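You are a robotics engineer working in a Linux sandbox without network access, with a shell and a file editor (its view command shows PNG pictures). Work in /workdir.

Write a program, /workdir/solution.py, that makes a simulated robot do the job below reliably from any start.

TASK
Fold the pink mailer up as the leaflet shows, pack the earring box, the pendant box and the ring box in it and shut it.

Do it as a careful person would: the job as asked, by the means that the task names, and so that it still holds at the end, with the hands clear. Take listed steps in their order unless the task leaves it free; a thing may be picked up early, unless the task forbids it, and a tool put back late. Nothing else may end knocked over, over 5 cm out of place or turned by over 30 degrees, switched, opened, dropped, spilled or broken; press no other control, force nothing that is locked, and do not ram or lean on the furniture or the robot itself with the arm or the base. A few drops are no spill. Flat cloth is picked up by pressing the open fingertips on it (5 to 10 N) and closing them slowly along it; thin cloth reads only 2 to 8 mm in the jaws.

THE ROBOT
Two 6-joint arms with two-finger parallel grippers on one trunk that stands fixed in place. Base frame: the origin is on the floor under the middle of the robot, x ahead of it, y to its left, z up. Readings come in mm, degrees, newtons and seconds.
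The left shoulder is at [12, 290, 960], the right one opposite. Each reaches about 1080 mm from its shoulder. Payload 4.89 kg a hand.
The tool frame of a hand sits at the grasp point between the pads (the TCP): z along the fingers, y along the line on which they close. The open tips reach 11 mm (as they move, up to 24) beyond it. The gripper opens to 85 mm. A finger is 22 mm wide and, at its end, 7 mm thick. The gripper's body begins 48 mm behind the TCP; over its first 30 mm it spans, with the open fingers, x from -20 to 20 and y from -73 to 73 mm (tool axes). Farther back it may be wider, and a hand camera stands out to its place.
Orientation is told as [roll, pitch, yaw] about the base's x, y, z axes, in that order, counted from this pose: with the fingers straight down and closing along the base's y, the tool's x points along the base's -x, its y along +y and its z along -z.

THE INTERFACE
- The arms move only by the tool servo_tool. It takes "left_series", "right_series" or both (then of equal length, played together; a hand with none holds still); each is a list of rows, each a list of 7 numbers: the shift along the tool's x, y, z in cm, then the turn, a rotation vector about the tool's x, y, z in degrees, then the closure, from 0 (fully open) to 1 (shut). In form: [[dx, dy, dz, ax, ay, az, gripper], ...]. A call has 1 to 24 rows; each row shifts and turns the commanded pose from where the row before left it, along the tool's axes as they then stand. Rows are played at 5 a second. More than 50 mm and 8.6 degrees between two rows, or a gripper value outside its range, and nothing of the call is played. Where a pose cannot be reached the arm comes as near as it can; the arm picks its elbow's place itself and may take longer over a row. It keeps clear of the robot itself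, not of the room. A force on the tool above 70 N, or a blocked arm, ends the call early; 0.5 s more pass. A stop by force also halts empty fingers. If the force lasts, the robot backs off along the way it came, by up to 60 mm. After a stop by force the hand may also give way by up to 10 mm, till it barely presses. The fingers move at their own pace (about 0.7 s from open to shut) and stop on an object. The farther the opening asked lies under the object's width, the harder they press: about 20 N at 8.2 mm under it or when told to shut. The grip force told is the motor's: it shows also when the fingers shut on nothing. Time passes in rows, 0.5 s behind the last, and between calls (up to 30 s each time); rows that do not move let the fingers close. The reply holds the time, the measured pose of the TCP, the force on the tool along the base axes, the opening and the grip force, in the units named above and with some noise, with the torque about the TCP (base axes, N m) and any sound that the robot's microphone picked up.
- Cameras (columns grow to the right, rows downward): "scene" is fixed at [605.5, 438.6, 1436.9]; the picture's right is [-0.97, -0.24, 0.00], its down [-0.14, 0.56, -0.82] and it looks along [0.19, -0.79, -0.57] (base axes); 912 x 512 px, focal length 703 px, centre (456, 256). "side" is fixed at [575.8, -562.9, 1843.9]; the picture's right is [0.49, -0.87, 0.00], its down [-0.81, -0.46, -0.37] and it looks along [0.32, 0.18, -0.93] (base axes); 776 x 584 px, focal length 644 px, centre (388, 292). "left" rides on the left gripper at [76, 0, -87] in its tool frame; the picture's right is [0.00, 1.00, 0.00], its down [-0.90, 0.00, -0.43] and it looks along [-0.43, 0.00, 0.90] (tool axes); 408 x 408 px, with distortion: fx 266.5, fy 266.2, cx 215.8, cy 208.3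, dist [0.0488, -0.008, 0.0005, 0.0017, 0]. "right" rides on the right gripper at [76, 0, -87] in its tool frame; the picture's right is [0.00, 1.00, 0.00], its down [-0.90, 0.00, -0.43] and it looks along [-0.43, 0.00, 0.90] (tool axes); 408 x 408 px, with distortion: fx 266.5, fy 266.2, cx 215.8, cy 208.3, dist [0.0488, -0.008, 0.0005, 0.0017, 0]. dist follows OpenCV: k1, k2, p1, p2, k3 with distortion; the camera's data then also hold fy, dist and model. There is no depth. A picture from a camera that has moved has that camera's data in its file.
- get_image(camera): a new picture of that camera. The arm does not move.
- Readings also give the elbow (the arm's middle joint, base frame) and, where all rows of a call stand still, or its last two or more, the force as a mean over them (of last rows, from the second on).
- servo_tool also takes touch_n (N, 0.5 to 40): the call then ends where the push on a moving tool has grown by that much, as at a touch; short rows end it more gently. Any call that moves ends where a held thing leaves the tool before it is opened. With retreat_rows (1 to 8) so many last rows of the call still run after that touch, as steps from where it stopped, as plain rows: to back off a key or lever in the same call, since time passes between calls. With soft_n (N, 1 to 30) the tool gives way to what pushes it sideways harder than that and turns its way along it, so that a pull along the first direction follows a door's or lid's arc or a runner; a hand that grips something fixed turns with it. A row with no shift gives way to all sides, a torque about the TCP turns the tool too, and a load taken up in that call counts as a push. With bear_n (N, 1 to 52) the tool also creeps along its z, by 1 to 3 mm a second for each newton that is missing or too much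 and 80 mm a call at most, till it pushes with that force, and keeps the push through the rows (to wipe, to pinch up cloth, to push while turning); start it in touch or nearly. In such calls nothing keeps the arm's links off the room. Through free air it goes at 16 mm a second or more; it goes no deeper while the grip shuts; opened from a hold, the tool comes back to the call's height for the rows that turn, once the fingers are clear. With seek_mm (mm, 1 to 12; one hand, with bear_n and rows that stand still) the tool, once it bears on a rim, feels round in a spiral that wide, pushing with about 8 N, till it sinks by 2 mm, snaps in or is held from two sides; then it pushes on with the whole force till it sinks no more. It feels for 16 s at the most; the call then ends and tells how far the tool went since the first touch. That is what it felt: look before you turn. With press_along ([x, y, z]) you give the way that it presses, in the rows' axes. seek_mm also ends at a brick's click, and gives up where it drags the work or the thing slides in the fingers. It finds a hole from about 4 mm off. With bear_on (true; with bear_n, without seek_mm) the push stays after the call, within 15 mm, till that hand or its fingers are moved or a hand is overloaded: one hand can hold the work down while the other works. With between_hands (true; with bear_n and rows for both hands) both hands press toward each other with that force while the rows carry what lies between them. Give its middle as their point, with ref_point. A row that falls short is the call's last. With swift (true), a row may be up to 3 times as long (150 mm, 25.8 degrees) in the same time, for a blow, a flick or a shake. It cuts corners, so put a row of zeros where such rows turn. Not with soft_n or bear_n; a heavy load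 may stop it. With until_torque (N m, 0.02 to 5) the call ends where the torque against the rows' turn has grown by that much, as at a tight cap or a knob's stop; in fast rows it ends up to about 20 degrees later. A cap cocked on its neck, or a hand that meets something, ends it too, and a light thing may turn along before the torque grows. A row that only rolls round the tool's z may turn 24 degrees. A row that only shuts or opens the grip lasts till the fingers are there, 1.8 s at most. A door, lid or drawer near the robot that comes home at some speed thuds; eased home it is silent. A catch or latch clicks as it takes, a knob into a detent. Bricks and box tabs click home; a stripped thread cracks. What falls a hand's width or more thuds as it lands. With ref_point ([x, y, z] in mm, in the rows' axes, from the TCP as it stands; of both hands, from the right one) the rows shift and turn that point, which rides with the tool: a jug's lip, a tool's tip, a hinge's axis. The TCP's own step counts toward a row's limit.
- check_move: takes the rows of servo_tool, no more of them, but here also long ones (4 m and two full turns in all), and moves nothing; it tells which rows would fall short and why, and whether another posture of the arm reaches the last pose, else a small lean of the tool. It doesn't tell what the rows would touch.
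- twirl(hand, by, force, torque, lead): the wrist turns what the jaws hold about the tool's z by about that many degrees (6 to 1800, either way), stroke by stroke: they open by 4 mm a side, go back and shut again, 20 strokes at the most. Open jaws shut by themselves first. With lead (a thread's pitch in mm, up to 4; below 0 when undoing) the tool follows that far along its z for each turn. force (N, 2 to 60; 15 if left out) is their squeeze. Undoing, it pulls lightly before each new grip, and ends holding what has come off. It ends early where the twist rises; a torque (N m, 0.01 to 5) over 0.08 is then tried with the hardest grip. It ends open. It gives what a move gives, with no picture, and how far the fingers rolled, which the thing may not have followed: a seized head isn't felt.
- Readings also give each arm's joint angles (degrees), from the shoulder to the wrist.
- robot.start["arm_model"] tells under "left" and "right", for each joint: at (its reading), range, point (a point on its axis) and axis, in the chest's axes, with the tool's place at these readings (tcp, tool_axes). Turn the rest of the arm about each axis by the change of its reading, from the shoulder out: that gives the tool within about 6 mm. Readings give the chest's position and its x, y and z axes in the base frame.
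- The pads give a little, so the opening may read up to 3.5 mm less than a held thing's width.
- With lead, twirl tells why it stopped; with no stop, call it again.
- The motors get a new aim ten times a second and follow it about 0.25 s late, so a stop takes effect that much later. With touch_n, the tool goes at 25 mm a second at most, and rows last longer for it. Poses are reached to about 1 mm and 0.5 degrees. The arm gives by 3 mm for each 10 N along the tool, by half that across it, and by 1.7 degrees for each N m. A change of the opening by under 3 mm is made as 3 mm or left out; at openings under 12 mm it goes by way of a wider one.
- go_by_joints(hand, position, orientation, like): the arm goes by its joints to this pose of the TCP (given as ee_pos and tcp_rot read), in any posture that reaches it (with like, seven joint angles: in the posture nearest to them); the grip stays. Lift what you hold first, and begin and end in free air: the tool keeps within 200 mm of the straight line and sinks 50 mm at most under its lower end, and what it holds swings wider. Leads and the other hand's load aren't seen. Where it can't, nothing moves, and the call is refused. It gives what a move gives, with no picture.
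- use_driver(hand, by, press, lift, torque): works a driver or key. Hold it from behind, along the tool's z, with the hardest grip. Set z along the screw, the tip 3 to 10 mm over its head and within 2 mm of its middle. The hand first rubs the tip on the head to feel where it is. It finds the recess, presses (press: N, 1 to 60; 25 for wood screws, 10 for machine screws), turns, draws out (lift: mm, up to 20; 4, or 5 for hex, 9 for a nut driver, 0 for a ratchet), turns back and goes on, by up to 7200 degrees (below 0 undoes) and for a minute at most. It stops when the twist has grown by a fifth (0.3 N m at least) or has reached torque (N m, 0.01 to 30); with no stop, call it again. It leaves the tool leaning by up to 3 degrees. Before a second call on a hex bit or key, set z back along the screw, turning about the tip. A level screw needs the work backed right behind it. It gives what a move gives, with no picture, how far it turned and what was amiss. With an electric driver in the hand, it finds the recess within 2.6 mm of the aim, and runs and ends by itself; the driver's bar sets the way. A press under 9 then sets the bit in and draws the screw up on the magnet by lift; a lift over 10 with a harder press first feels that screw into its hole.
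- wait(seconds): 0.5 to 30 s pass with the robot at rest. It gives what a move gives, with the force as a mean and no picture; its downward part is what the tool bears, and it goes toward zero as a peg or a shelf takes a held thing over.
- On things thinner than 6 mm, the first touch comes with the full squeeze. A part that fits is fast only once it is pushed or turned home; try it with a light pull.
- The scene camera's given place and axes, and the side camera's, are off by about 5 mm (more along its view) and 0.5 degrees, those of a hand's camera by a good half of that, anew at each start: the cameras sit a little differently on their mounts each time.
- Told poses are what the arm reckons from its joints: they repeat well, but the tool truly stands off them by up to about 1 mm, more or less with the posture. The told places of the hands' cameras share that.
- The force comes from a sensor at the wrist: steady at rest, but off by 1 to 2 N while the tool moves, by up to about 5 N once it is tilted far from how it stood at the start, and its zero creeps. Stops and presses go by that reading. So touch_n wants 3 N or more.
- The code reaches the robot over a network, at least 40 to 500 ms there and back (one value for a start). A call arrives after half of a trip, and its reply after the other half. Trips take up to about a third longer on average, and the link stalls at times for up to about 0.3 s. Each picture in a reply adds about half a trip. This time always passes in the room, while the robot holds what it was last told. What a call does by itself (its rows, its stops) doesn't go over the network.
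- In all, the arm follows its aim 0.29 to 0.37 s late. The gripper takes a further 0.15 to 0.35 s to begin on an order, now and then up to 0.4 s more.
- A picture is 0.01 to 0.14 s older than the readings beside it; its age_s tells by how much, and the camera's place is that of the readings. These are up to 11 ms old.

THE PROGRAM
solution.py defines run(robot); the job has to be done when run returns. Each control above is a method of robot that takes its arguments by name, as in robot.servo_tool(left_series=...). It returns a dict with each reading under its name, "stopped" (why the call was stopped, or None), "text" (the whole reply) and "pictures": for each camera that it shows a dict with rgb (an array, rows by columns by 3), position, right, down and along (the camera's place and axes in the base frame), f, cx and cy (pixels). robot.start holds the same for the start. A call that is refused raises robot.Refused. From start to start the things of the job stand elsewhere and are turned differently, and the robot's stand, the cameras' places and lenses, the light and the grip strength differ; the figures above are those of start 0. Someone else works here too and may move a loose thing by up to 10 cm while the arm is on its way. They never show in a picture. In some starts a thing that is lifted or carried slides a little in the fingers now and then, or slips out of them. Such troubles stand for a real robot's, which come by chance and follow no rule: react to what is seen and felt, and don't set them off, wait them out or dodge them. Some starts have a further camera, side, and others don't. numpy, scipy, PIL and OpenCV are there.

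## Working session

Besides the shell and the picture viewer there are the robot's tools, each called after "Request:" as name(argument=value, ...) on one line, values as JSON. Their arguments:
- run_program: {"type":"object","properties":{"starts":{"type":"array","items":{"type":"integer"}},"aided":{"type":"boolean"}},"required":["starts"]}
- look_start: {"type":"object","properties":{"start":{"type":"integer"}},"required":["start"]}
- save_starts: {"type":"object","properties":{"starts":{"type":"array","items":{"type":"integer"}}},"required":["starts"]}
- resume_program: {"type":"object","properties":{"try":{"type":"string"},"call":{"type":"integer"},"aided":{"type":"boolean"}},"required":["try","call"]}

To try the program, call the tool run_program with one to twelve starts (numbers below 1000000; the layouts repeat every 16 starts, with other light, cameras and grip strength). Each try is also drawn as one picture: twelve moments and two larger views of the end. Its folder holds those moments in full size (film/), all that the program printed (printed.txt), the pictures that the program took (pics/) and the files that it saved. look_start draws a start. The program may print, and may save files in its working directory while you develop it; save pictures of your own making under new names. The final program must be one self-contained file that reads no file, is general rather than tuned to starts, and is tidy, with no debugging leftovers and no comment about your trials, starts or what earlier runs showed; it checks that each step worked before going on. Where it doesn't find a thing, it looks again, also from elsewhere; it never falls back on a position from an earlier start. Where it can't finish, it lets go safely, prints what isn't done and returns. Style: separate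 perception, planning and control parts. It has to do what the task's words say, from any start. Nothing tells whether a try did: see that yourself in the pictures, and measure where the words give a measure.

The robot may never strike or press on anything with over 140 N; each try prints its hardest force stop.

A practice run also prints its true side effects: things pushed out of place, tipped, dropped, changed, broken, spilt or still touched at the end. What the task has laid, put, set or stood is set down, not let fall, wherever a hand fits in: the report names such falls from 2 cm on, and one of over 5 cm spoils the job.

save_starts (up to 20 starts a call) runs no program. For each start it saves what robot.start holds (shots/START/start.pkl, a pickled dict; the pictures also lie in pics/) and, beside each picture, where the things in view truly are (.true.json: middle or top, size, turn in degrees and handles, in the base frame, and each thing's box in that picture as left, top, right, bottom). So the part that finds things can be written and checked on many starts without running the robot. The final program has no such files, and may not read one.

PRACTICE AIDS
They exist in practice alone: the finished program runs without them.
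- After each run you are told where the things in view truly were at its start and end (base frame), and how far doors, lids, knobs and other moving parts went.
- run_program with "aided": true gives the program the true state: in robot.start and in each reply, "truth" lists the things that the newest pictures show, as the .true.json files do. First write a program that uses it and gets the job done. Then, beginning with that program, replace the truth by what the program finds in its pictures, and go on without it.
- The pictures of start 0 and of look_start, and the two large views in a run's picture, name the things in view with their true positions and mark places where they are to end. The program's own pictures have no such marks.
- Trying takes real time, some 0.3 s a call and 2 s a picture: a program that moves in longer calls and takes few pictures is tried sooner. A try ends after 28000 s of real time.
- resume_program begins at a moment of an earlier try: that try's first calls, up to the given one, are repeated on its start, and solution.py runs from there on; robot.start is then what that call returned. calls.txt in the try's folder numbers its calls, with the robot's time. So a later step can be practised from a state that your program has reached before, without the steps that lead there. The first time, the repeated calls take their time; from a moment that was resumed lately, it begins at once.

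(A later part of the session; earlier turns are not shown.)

View /workdir/pics/scenes0.png

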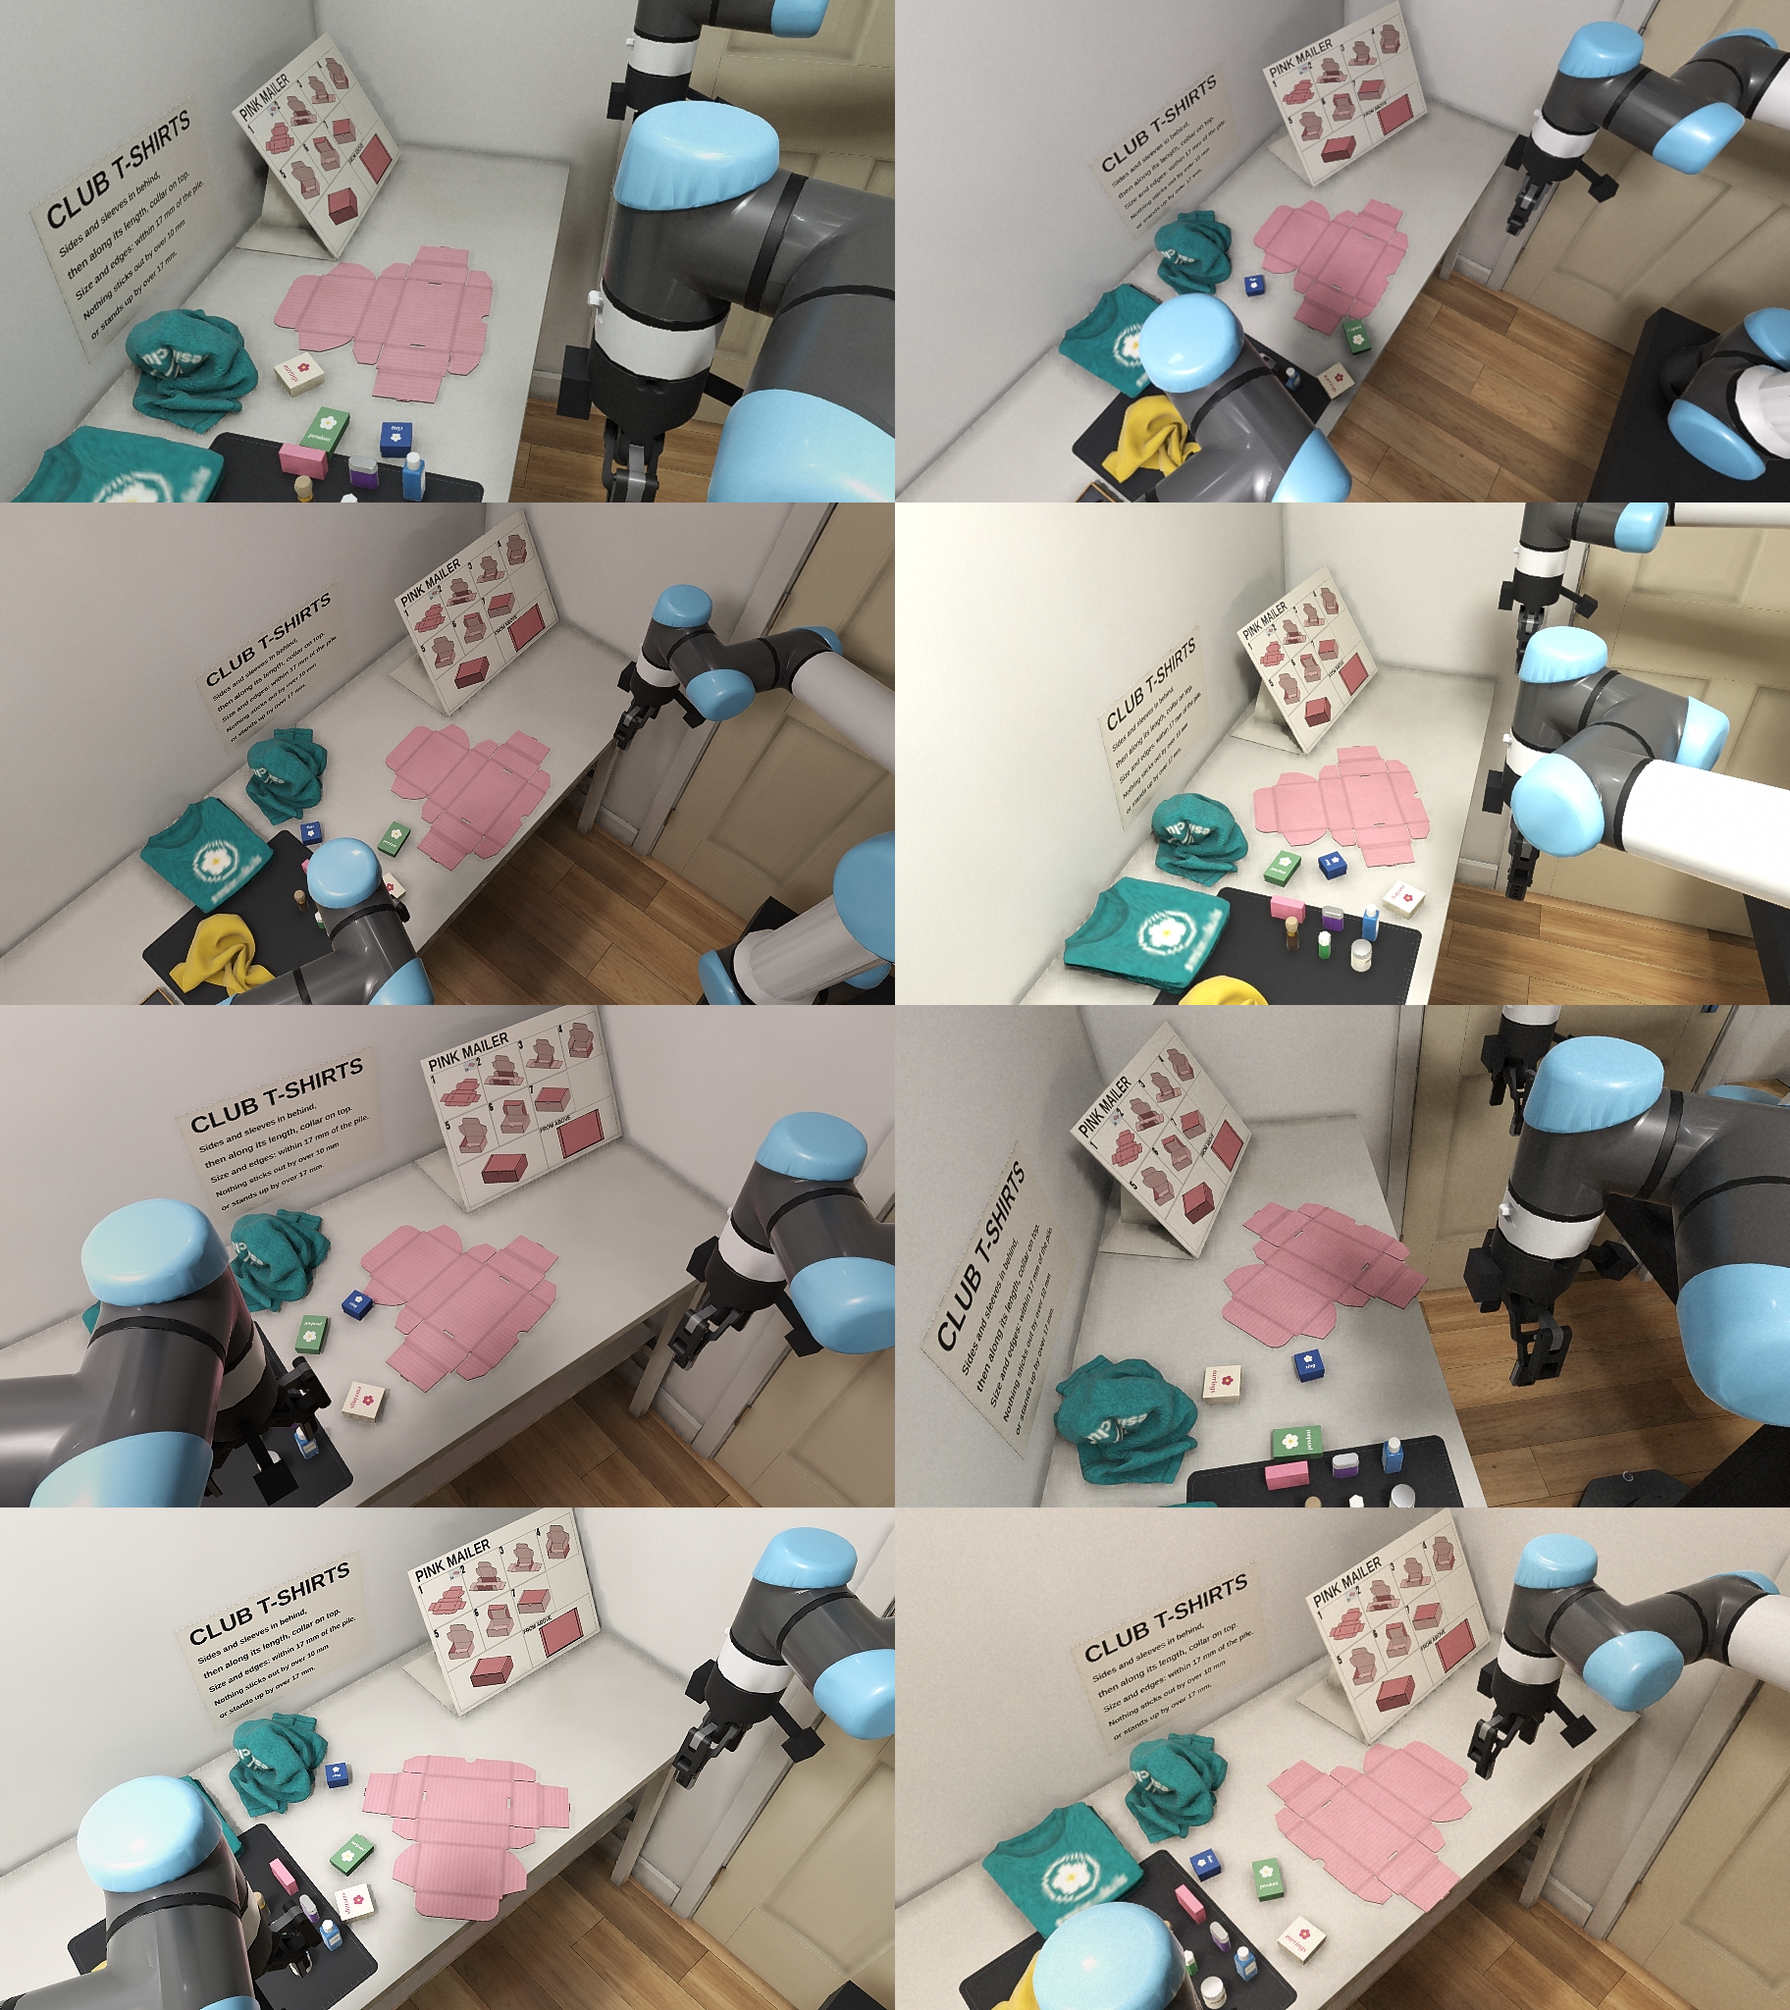

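View /workdir/pics/scenes1.png

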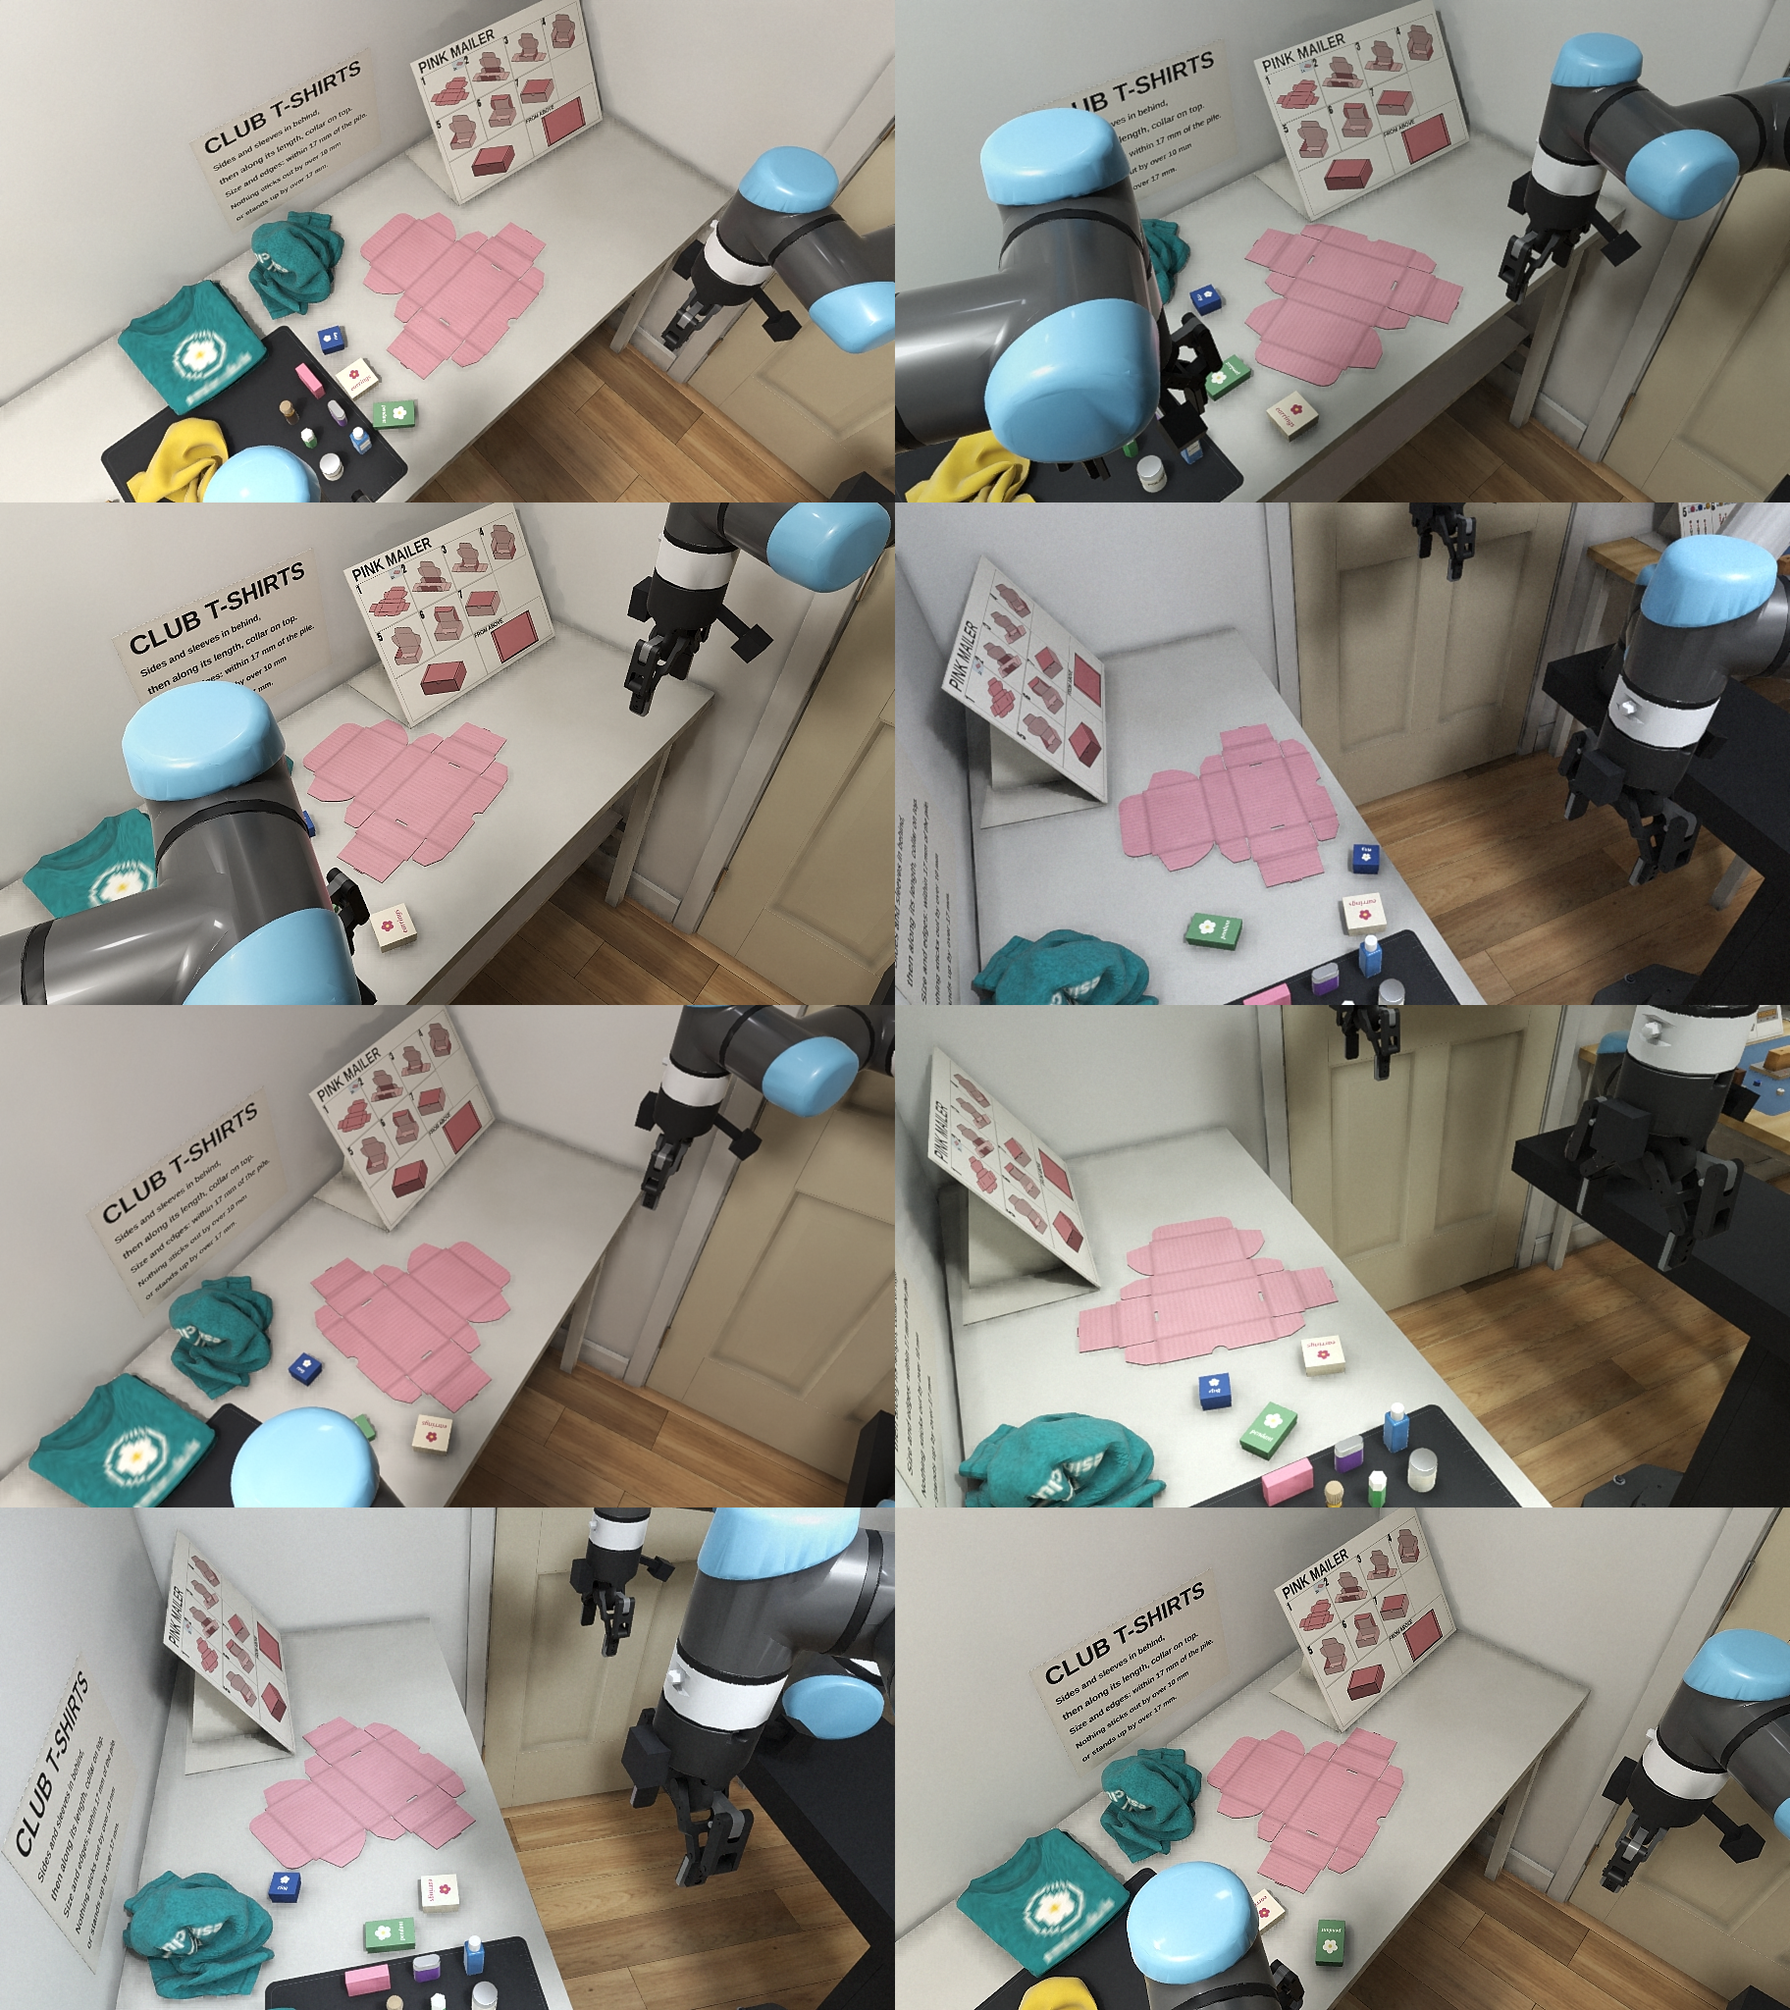

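```bash
cd /workdir; cat > geo.py <<'E'
import numpy as np, pickle, json, glob, cv2
def ray(c,u,v):
    x=(u-c['cx'])/c['f']; y=(v-c['cy'])/c.get('fy',c['f'])
    if 'dist' in c:
        K=np.array([[c['f'],0,c['cx']],[0,c['fy'],c['cy']],[0,0,1]])
        x,y=cv2.undistortPoints(np.array([[[u,v]]],float),K,np.array(c['dist'],float))[0,0]
    return np.array(c['right'])*x+np.array(c['down'])*y+np.array(c['along'])
def onz(c,u,v,z=740):
    r=ray(c,u,v); p=np.array(c['position']); return p+r*(z-p[2])/r[2]
def tri(obs):
    A=np.zeros((3,3));b=np.zeros(3)
    for c,u,v in obs:
        r=ray(c,u,v); r/=np.linalg.norm(r); M=np.eye(3)-np.outer(r,r); A+=M; b+=M@np.array(c['position'])
    return np.linalg.solve(A,b)
def proj(c,P):
    P=np.asarray(P,float)-np.array(c['position']); z=P@np.array(c['along'])
    x=P@np.array(c['right'])/z; y=P@np.array(c['down'])/z
    if 'dist' in c:
        k1,k2,p1,p2,k3=c['dist']; r2=x*x+y*y; s=1+k1*r2+k2*r2**2+k3*r2**3
        x,y=x*s+2*p1*x*y+p2*(r2+2*x*x), y*s+p1*(r2+2*y*y)+2*p2*x*y
    return np.stack([c['cx']+c['f']*x,c['cy']+c.get('fy',c['f'])*y],-1)
def ortho(c,o,ex,ey,w,h,res=1.0):
    "picture of plane: o + ex*col*res + ey*row*res"
    U,V=np.meshgrid(np.arange(int(w/res))*res,np.arange(int(h/res))*res)
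    P=np.array(o)+U[...,None]*np.array(ex)+V[...,None]*np.array(ey)
    uv=proj(c,P).astype(np.float32)
    return cv2.remap(c['rgb'],uv[...,0],uv[...,1],cv2.INTER_CUBIC)
def start(s): return pickle.load(open(f'/workdir/shots/{s}/start.pkl','rb'))
def loadpic(p):
    c=json.load(open(p[:-4]+'.json')); c['rgb']=cv2.imread(p)[...,::-1].copy(); return c
def save(p,rgb): cv2.imwrite(p,np.ascontiguousarray(rgb[...,::-1]))
E
python3 -c "
from geo import *
d=start(0)['pictures']
sc,sd=d['scene'],d['side']
print(tri([(sc,343,264),(sd,463,300)]), tri([(sc,408,157),(sd,684,399)]), tri([(sc,236,115),(sd,524,148)]))
for uv in [(581,167),(520,510)]: print(onz(sc,*uv))
for uv in [(0,260),(500,556),(107,15),(330,122)]: print(onz(sd,*uv))
# table overview for all starts
tiles=[]
for s in range(16):
    d=start(s)['pictures']
    im=ortho(d['side'],[1250,150,740],[0,-1,0],[-1,0,0],1100,700,2.4)
    cv2.putText(im,str(s),(5,20),0,0.7,(255,0,0),2)
    tiles.append(im)
save('pics/tab.png',np.vstack([np.hstack(tiles[i*4:i*4+4]) for i in range(4)]))
"
```

```text
[1021.34736809 -473.22628351  724.50627755] [1041.47852627 -897.6878186   719.83281465] [1177.0844881  -463.14164263  992.77008396]
[ 663.23266705 -902.93401301  740.        ]
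[650.88603167 -53.49250102 740.        ]
[647.50553421 316.63445188 740.        ]
[ 649.03529129 -725.67245493  740.        ]
[1216.84371176  518.64381769  740.        ]
[1219.11945548  -59.40929281  740.        ]
```

View /workdir/pics/tab.png

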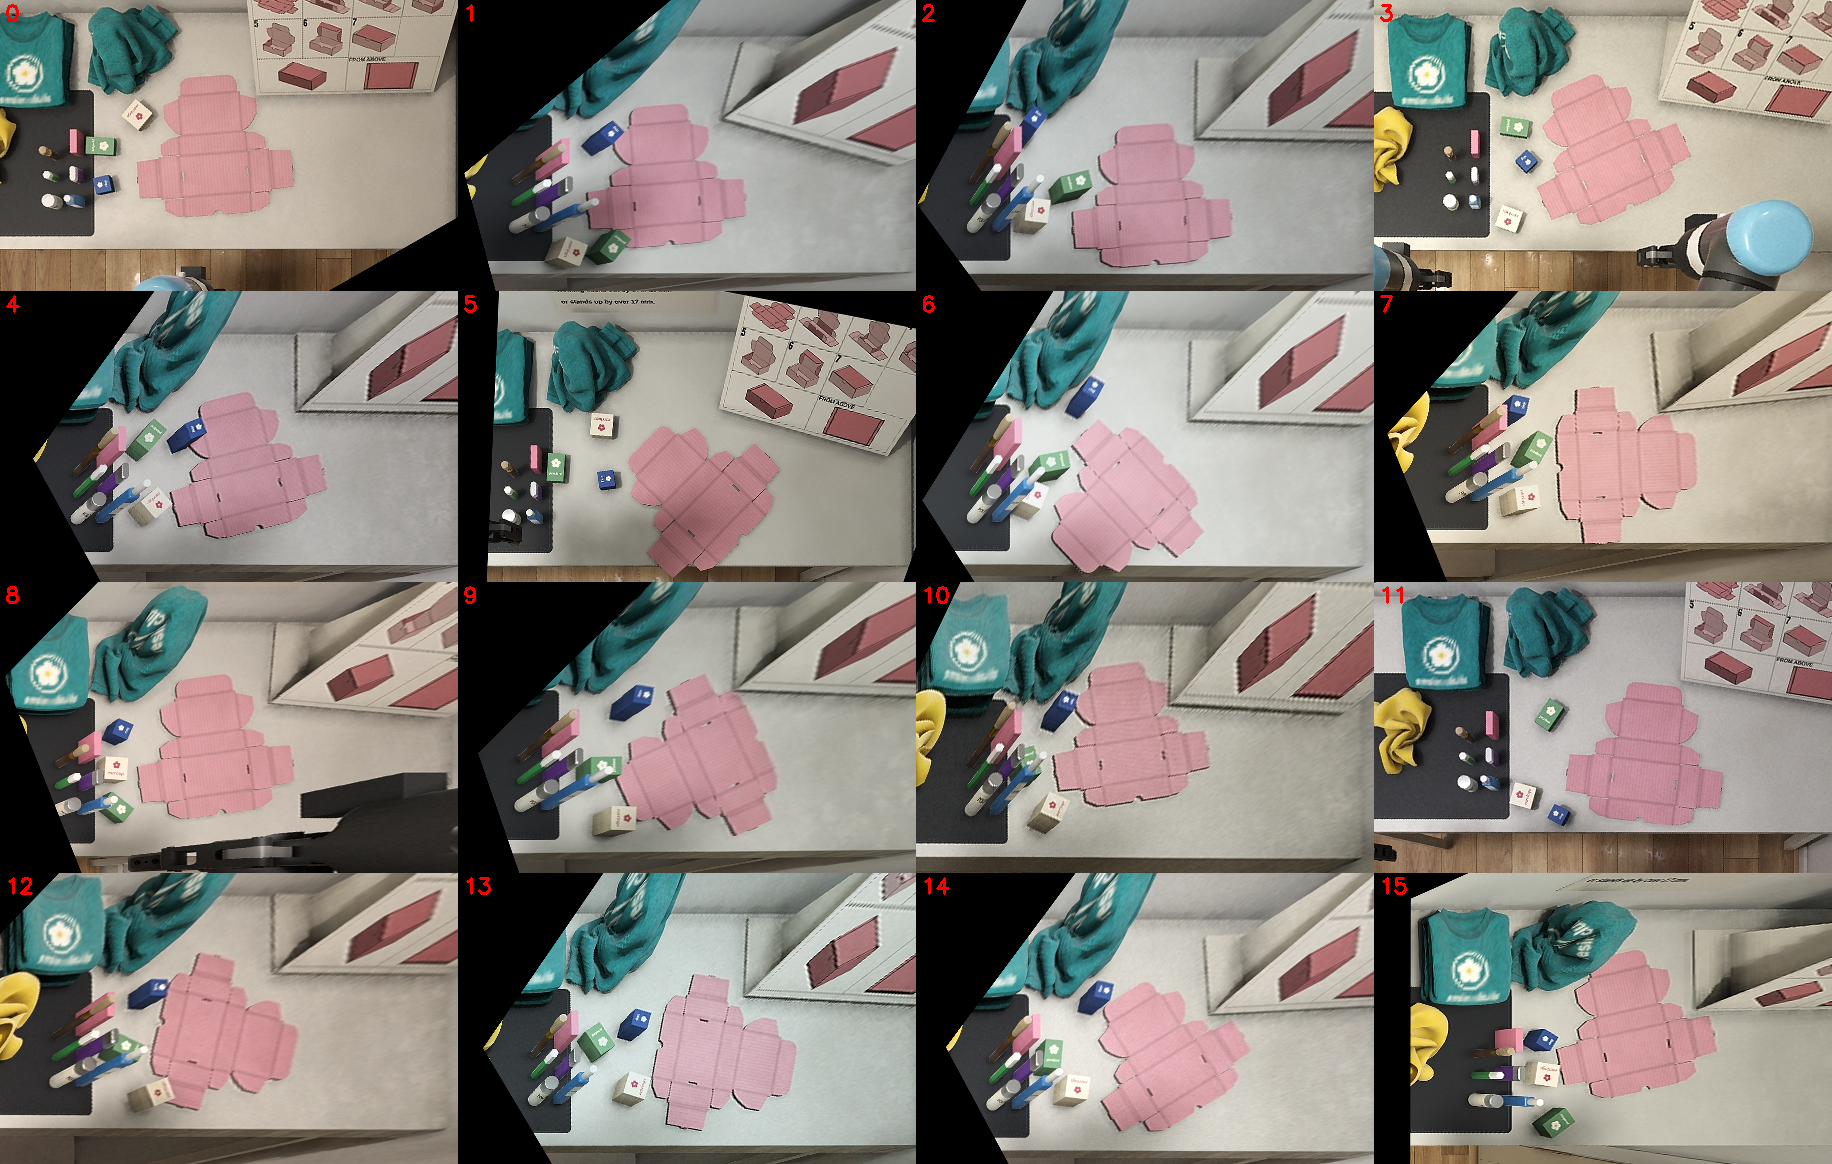

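```bash
cd /workdir; cat > lib.py <<'E'
import numpy as np, cv2, math
from scipy.spatial.transform import Rotation as Rot
R0=np.diag([-1.,1,-1])
def rot(axis,deg):
    a=np.asarray(axis,float); return Rot.from_rotvec(a/np.linalg.norm(a)*np.radians(deg)).as_matrix()
def rpy2R(rpy): return Rot.from_euler('xyz',rpy,degrees=True).as_matrix()@R0
def R2rpy(R): return Rot.from_matrix(R@R0).as_euler('xyz',degrees=True)
def unit(v): v=np.asarray(v,float); return v/np.linalg.norm(v)
def frame(z,x):
    z=unit(z); x=np.asarray(x,float); x=unit(x-z*(x@z)); return np.stack([x,np.cross(z,x),z],1)
class Bot:
    def __init__(s,robot):
        s.r=robot; s.last=robot.start; s.cmd={}; s.grip={}
        for h in('left','right'):
            s.cmd[h]=s.pose(h); s.grip[h]=float(np.clip(1-s.last[h+'_opening']/85,0,1))
    def pose(s,h): return np.array(s.last[h+'_ee_pos'],float),rpy2R(s.last[h+'_tcp_rot'])
    def rows(s,h,p,R,n,g=None):
        p0,Ra=s.cmd[h]; rv=Rot.from_matrix(Ra.T@R).as_rotvec(); out=[]
        g=s.grip[h] if g is None else g
        for i in range(n):
            Ri=Ra@Rot.from_rotvec(rv*i/n).as_matrix()
            out.append([*(Ri.T@(p-p0)/n/10),*np.degrees(rv/n),g])
        return [[float(x) for x in r] for r in out]
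    def go(s,h,p,R=None,g=None,step=40,astep=8,**kw):
        p=np.asarray(p,float); p0,Ra=s.cmd[h]; R=Ra if R is None else R
        n=max(1,math.ceil(np.linalg.norm(p-p0)/step),math.ceil(np.degrees(Rot.from_matrix(Ra.T@R).magnitude())/astep))
        rows=s.rows(h,p,R,n,g)
        for i in range(0,n,24):
            s.last=s.r.servo_tool(**{h+'_series':rows[i:i+24]},**kw)
            if s.last['stopped']: break
        if g is not None: s.grip[h]=g
        s.cmd[h]=(p,R) if not s.last['stopped'] else s.pose(h)
        q,Q=s.pose(h)
        print(h,'want',p.round(1),'err',(q-p).round(1),'ang',round(np.degrees(Rot.from_matrix(Q.T@R).magnitude()),2),'F',s.last[h+'_contact_force'],'open',s.last[h+'_opening'],s.last['stopped'])
        return s.last
    def look(s,h,target,dist,along,down):
        "camera at dist from target"
        Rc=np.array([[0,1,0],[-.9026,0,-.4305],[-.4305,0,.9026]]).T  # cam axes in tool
        a=unit(along); d=np.asarray(down,float); d=unit(d-a*(d@a)); W=np.stack([np.cross(d,a),d,a],1)
        R=W@Rc.T; p=np.asarray(target)-a*dist-R@np.array([76,0,-87])
        s.go(h,p,R); return s.r.get_image(camera=h)
E
cat > solution.py <<'E'
import sys,os; sys.path.insert(0,'/workdir')
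print(os.getcwd(), os.listdir('.'))
from lib import *
def run(robot):
    b=Bot(robot)
    r=b.go('right',[650,-400,1000]); print(r['text']); print(r.keys(), list(r['pictures']))
    b.look('right',[870,-360,740],430,[0,0,-1],[1,0,0])
    for t in ([800,-440,740],[800,-280,740],[980,-290,740],[980,-420,740]):
        b.look('right',t,210,[0,0,-1],[1,0,0])
    n=unit([0.85,0,-0.52])
    b.go('right',[850,-500,1000])
    for y,z in((-520,930),(-630,930),(-730,930),(-830,930),(-530,850),(-640,850),(-750,850),(-580,780),(-780,780)):
        b.look('right',[1030+(z-740)*0.6,y,z],200,n,[1,0,1])
E

```

```text
(no output)
```

Request:
run_program(starts=[0], aided=true)

```text
start 0: the program ran to its end; ended at 30 s after 30 calls; force stops 0; side effects: none; picture: runs/002_start0/film.png
truly, at the start (base frame, mm): pink mailer middle [824.0, -364.0, 741.0], turned -86.0 degrees; earring box middle [960.0, -184.0, 750.0], turned 140.0 degrees; pink mailer inside top [828.0, -364.0, 743.0], turned -86.0 degrees; pendant box middle [887.0, -96.0, 749.0], turned 177.0 degrees; ring box middle [795.0, -104.0, 752.0], turned 12.0 degrees; polish jar middle [755.0, 15.0, 760.0], turned -90.0 degrees; cleaner bottle middle [755.0, -42.0, 773.0], turned -90.0 degrees; pink mailer front wall middle [751.0, -370.0, 741.0], turned to 0.0 degrees (shut 90.0, open 0.0); pink mailer right front ear middle [760.0, -470.0, 741.0], turned to -0.0 degrees (shut 90.0, open 0.0); pink mailer left front ear middle [744.0, -269.0, 741.0], turned to -0.0 degrees (shut 90.0, open 0.0); wax stick middle [813.0, 15.0, 763.0], turned -90.0 degrees; ear back tin middle [817.0, -42.0, 760.0], turned -90.0 degrees; dusting brush middle [865.0, 15.0, 772.0], turned -90.0 degrees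; pink mailer right outer wall middle [832.0, -472.0, 741.0], turned to -0.0 degrees (shut 90.0, open 0.0); pink mailer left outer wall middle [815.0, -257.0, 741.0], turned to -0.0 degrees (shut 90.0, open 0.0); pink mailer right wall top middle [834.0, -499.0, 741.0], turned to -0.0 degrees (shut 90.0, open 0.0)
truly, at the end (base frame, mm): pink mailer middle [824.0, -364.0, 741.0], turned -86.0 degrees; earring box middle [960.0, -184.0, 750.0], turned 140.0 degrees; pink mailer inside top [828.0, -364.0, 743.0], turned -86.0 degrees; pendant box middle [887.0, -96.0, 749.0], turned 177.0 degrees; ring box middle [795.0, -104.0, 752.0], turned 12.0 degrees; mailer leaflet middle [1109.0, -672.0, 873.0], turned -89.0 degrees; pink mailer right inner wall middle [836.0, -525.0, 741.0], turned to 0.0 degrees (shut 90.0, open 0.0); pink mailer right wall top middle [834.0, -499.0, 741.0], turned to -0.0 degrees (shut 90.0, open 0.0); polish jar middle [755.0, 15.0, 760.0], turned -90.0 degrees; pink mailer right outer wall middle [832.0, -472.0, 741.0], turned to -0.0 degrees (shut 90.0, open 0.0); cleaner bottle middle [755.0, -42.0, 773.0], turned -90.0 degrees; pink mailer right back ear middle [903.0, -459.0, 741.0], turned to 0.0 degrees (shut 90.0, open 0.0); pink mailer right front ear middle [760.0, -470.0, 741.0], turned to -0.0 degrees (shut 90.0, open 0.0); wax stick middle [813.0, 15.0, 763.0], turned -90.0 degrees; pink mailer right lid wing middle [975.0, -442.0, 741.0], turned to 0.0 degrees (shut 90.0, open 0.0); ear back tin middle [817.0, -42.0, 760.0], turned -90.0 degrees
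truly, parts that move: pink mailer front wall turns from 90 (shut) to 0 (open) degrees: 0 at the start, 0 to 0 on the way, 0 at the end; pink mailer right front ear turns from 90 (shut) to 0 (open) degrees: -0 at the start, -0 to -0 on the way, -0 at the end; pink mailer left front ear turns from 90 (shut) to 0 (open) degrees: -0 at the start, -0 to -0 on the way, -0 at the end; pink mailer right outer wall turns from 90 (shut) to 0 (open) degrees: -0 at the start, -0 to -0 on the way, -0 at the end; pink mailer left outer wall turns from 90 (shut) to 0 (open) degrees: -0 at the start, -0 to -0 on the way, -0 at the end; pink mailer right wall top turns from 90 (shut) to 0 (open) degrees: -0 at the start, -0 to -0 on the way, -0 at the end; pink mailer right inner wall turns from 90 (shut) to 0 (open) degrees: 0 at the start, 0 to 0 on the way, 0 at the end; pink mailer left wall top turns from 90 (shut) to 0 (open) degrees: -0 at the start, -0 to -0 on the way, -0 at the end
14.2, 0.0, 95.5, 109.7, 90.0, 20.2]
left_elbow: [156.0, 378.0, 1371.9]
right_ee_pos: [650.4, -400.2, 999.1]
right_tcp_rot: [-0.1, 0.3, 0.1]
right_contact_force: [0.7, -0.9, -0.1]
right_torque: [0.12, 0.08, 0.0]
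right_opening: 85.1
right_grip_force: 0.1
right_joint angles: [-11.1, 14.5, 0.0, 94.8, 109.1, 90.2, -11.2]
right_elbow: [165.9, -434.0, 1370.9]
right joints allow a turn about the tool's z of: [180.0, -160.0]
chest position: [0.2, -0.1, 960.0]
chest axes: [[1.0, 0.0001, -0.0001], [-0.0001, 1.0, 0.0], [0.0001, 0.0, 1.0]]
dict_keys(['stopped', 'text', 't', 'left_ee_pos', 'left_tcp_rot', 'left_contact_force', 'left_torque', 'left_opening', 'left_grip_force', 'left_joint angles', 'left_elbow', 'right_ee_pos', 'right_tcp_rot', 'right_contact_force', 'right_torque', 'right_opening', 'right_grip_force', 'right_joint angles', 'right_elbow', "right joints allow a turn about the tool's z of", 'chest position', 'chest axes', 'truth', 'pictures']) []
right want [ 901.1 -360.  1058.8] err [-70.8 -11.2 -17.4] ang 7.4 F [0.4, -0.7, 0.4] open 85.1 None
right want [ 831.1 -440.   838.8] err [-42.8 -11.4 -24.1] ang 7.3 F [0.5, 0.5, 0.4] open 85.1 None
right want [ 831.1 -280.   838.8] err [-42.9 -11.5 -24. ] ang 7.3 F [-0.2, -0.2, 0.4] open 85.1 None
right want [1011.1 -290.   838.8] err [-122.2   -7.5  -11.2] ang 7.5 F [0.3, -0.5, 0.1] open 85.1 None
right want [1011.1 -420.   838.8] err [-122.5   -7.5  -10.9] ang 7.4 F [0.2, 0.0, 0.9] open 85.1 None
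right want [ 850. -500. 1000.] err [-142.7   -7.3  -33.9] ang 7.5 F [-0.3, 0.2, 0.9] open 85.1 None
right want [1084.5 -520.  1002.9] err [-145.1   -7.5   -2.7] ang 7.36 F [-0.4, -0.7, -0.5] open 85.1 None
right want [1084.5 -630.  1002.9] err [-144.8   -7.6   -3.3] ang 7.56 F [1.7, -0.5, 0.6] open 85.1 None
right want [1084.5 -730.  1002.9] err [-144.9   -7.1   -3.5] ang 7.46 F [0.2, 0.0, 0.3] open 85.1 None
right want [1084.5 -830.  1002.9] err [-144.8   -7.    -3.1] ang 7.46 F [0.5, 0.2, -0.6] open 85.1 None
right want [1036.5 -530.   922.9] err [-134.3   -7.2   -8.6] ang 7.56 F [1.3, -0.7, 0.0] open 85.1 None
right want [1036.5 -640.   922.9] err [-134.1   -7.2   -9. ] ang 7.56 F [1.6, 0.6, 0.4] open 85.1 None
right want [1036.5 -750.   922.9] err [-134.6   -7.5   -8.8] ang 7.56 F [0.7, 0.0, 0.0] open 85.1 None
right want [ 994.5 -580.   852.9] err [-124.5   -7.   -13.7] ang 7.66 F [1.1, -0.5, -0.4] open 85.1 None
right want [ 994.5 -780.   852.9] err [-124.7   -7.1  -13.7] ang 7.56 F [1.0, 0.0, 0.7] open 85.1 None
```

```bash
cd /workdir; ls runs/002_start0 runs/002_start0/pics | head -70; head -c 600 runs/002_start0/printed.txt; head -5 runs/002_start0/calls.txt; python3 -c "
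from geo import *
fs=sorted(glob.glob('runs/002_start0/pics/*right.png'))[1:]
ims=[cv2.imread(f) for f in fs]
while len(ims)%5: ims.append(ims[0]*0)
cv2.imwrite('pics/a.png',np.vstack([np.hstack(ims[i:i+5]) for i in range(0,len(ims),5)]))
"
```

```text
runs/002_start0:
calls.txt
film
film.png
pics
printed.txt
solution.py

runs/002_start0/pics:
000_left.json
000_left.png
000_right.json
000_right.png
000_scene.json
000_scene.png
000_side.json
000_side.png
003_right.json
003_right.png
006_right.json
006_right.png
008_right.json
008_right.png
010_right.json
010_right.png
013_right.json
013_right.png
016_right.json
016_right.png
019_right.json
019_right.png
021_right.json
021_right.png
023_right.json
023_right.png
026_right.json
026_right.png
028_right.json
028_right.png
030_right.json
030_right.png
033_right.json
033_right.png
035_right.json
035_right.png
/workdir/runs/002_start0 ['.link', 'solution.py', 'printed.txt', 'pics']
right want [ 650. -400. 1000.] err [ 0.4 -0.2 -0.9] ang 0.2 F [0.7, -0.9, -0.1] open 85.1 None
t: 1.4
left_ee_pos: [552.3, 97.0, 997.7]
left_tcp_rot: [0.0, 0.0, 0.0]
left_contact_force: [0.6, 0.2, 0.3]
left_torque: [-0.03, 0.07, 0.0]
left_opening: 85.1
left_grip_force: 0.0
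left_joint angles: [20.1, 14.2, 0.0, 95.5, 109.7, 90.0, 20.2]
left_elbow: [156.0, 378.0, 1371.9]
right_ee_pos: [650.4, -400.2, 999.1]
right_tcp_rot: [-0.1, 0.3, 0.1]
right_contact_force: [0.7, -0.9, -0.1]
right_torque: [0.12, 0.08, 0.0]
right_opening: 81 1.4 s servo_tool
2 3.6 s servo_tool
3 3.6 s get_image
4 5.9 s servo_tool
5 6.0 s get_image
```

View /workdir/pics/a.png

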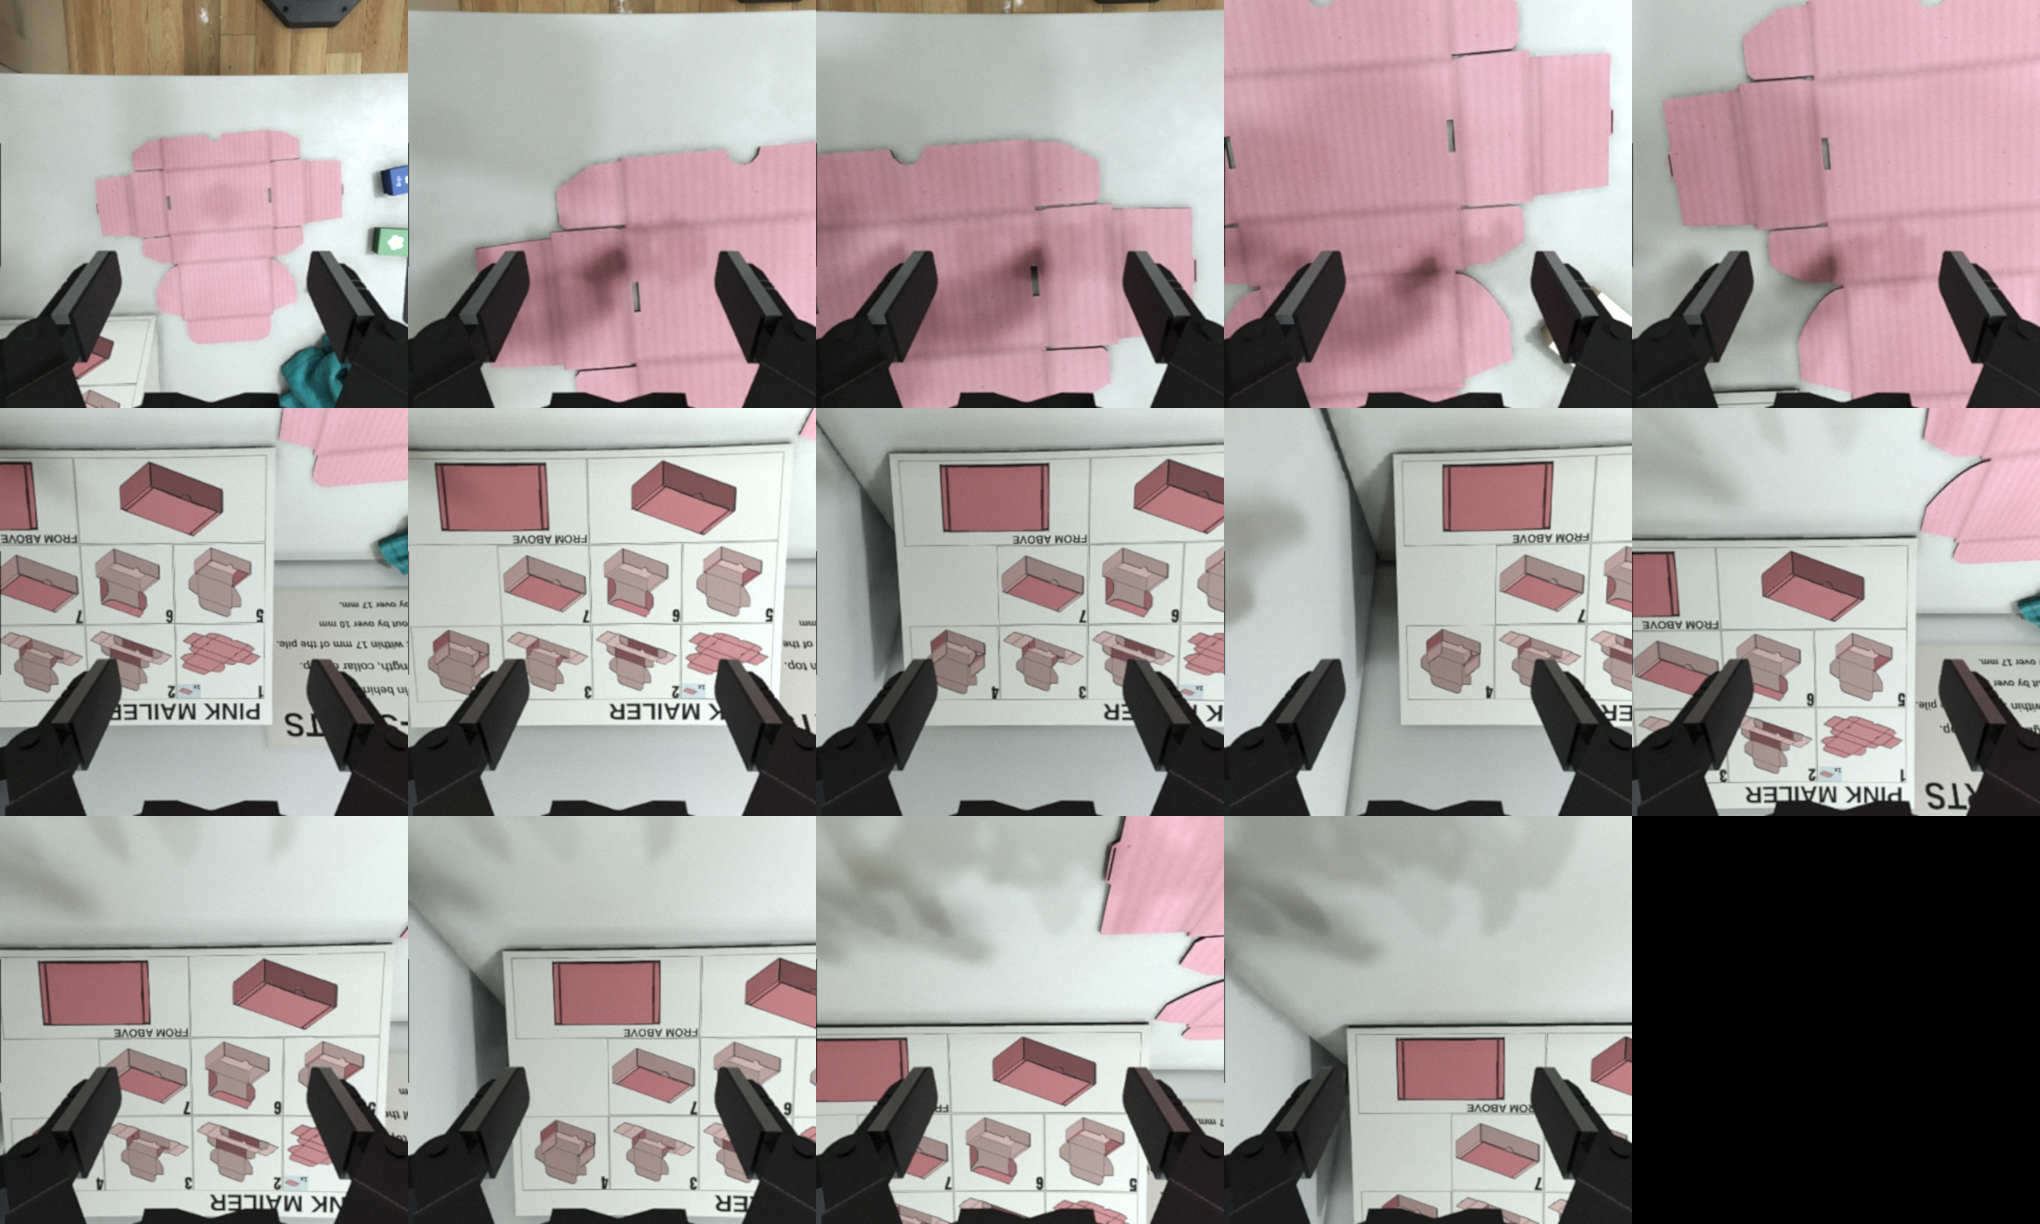

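```bash
cd /workdir; python3 - <<'E'
import re
s=open('lib.py').read()
s=s.replace("        q,Q=s.pose(h)\n","        q,Q=s.pose(h)\n        if np.linalg.norm(q-p)>4 and np.linalg.norm(s.last[h+'_contact_force'])<4: s.cmd[h]=(q,Q); print(s.last['text'][:300])\n")
open('lib.py','w').write(s)
E
cat > solution.py <<'E'
import sys,os; sys.path.insert(0,'/workdir')
from lib import *
import json
def run(robot):
    b=Bot(robot)
    T={}
    def tr(r):
        for t in r['truth']['things'] if isinstance(r['truth'],dict) else r['truth']: T[t['name']]=t
    b.go('right',[650,-400,950])
    for t in ([790,-440,740],[780,-280,740],[860,-450,740],[850,-280,740],[930,-290,740],[940,-420,740],[1000,-350,740]):
        b.look('right',t,190,[0.2,0,-1],[1,0,0])
        tr(robot.get_image(camera='right'))
    n=unit([0.85,0,-0.52])
    b.go('right',[850,-500,1000])
    for y,z in((-525,935),(-625,935),(-725,935),(-820,935),(-725,860),(-625,860),(-525,860),(-580,785),(-780,785)):
        b.look('right',[1109+(z-873)*0.6,y,z],165,n,[1,0,1])
    tr(robot.get_image(camera='scene'));tr(robot.get_image(camera='side'))
    json.dump(T,open('T.json','w'))
E

```

```text
(no output)
```

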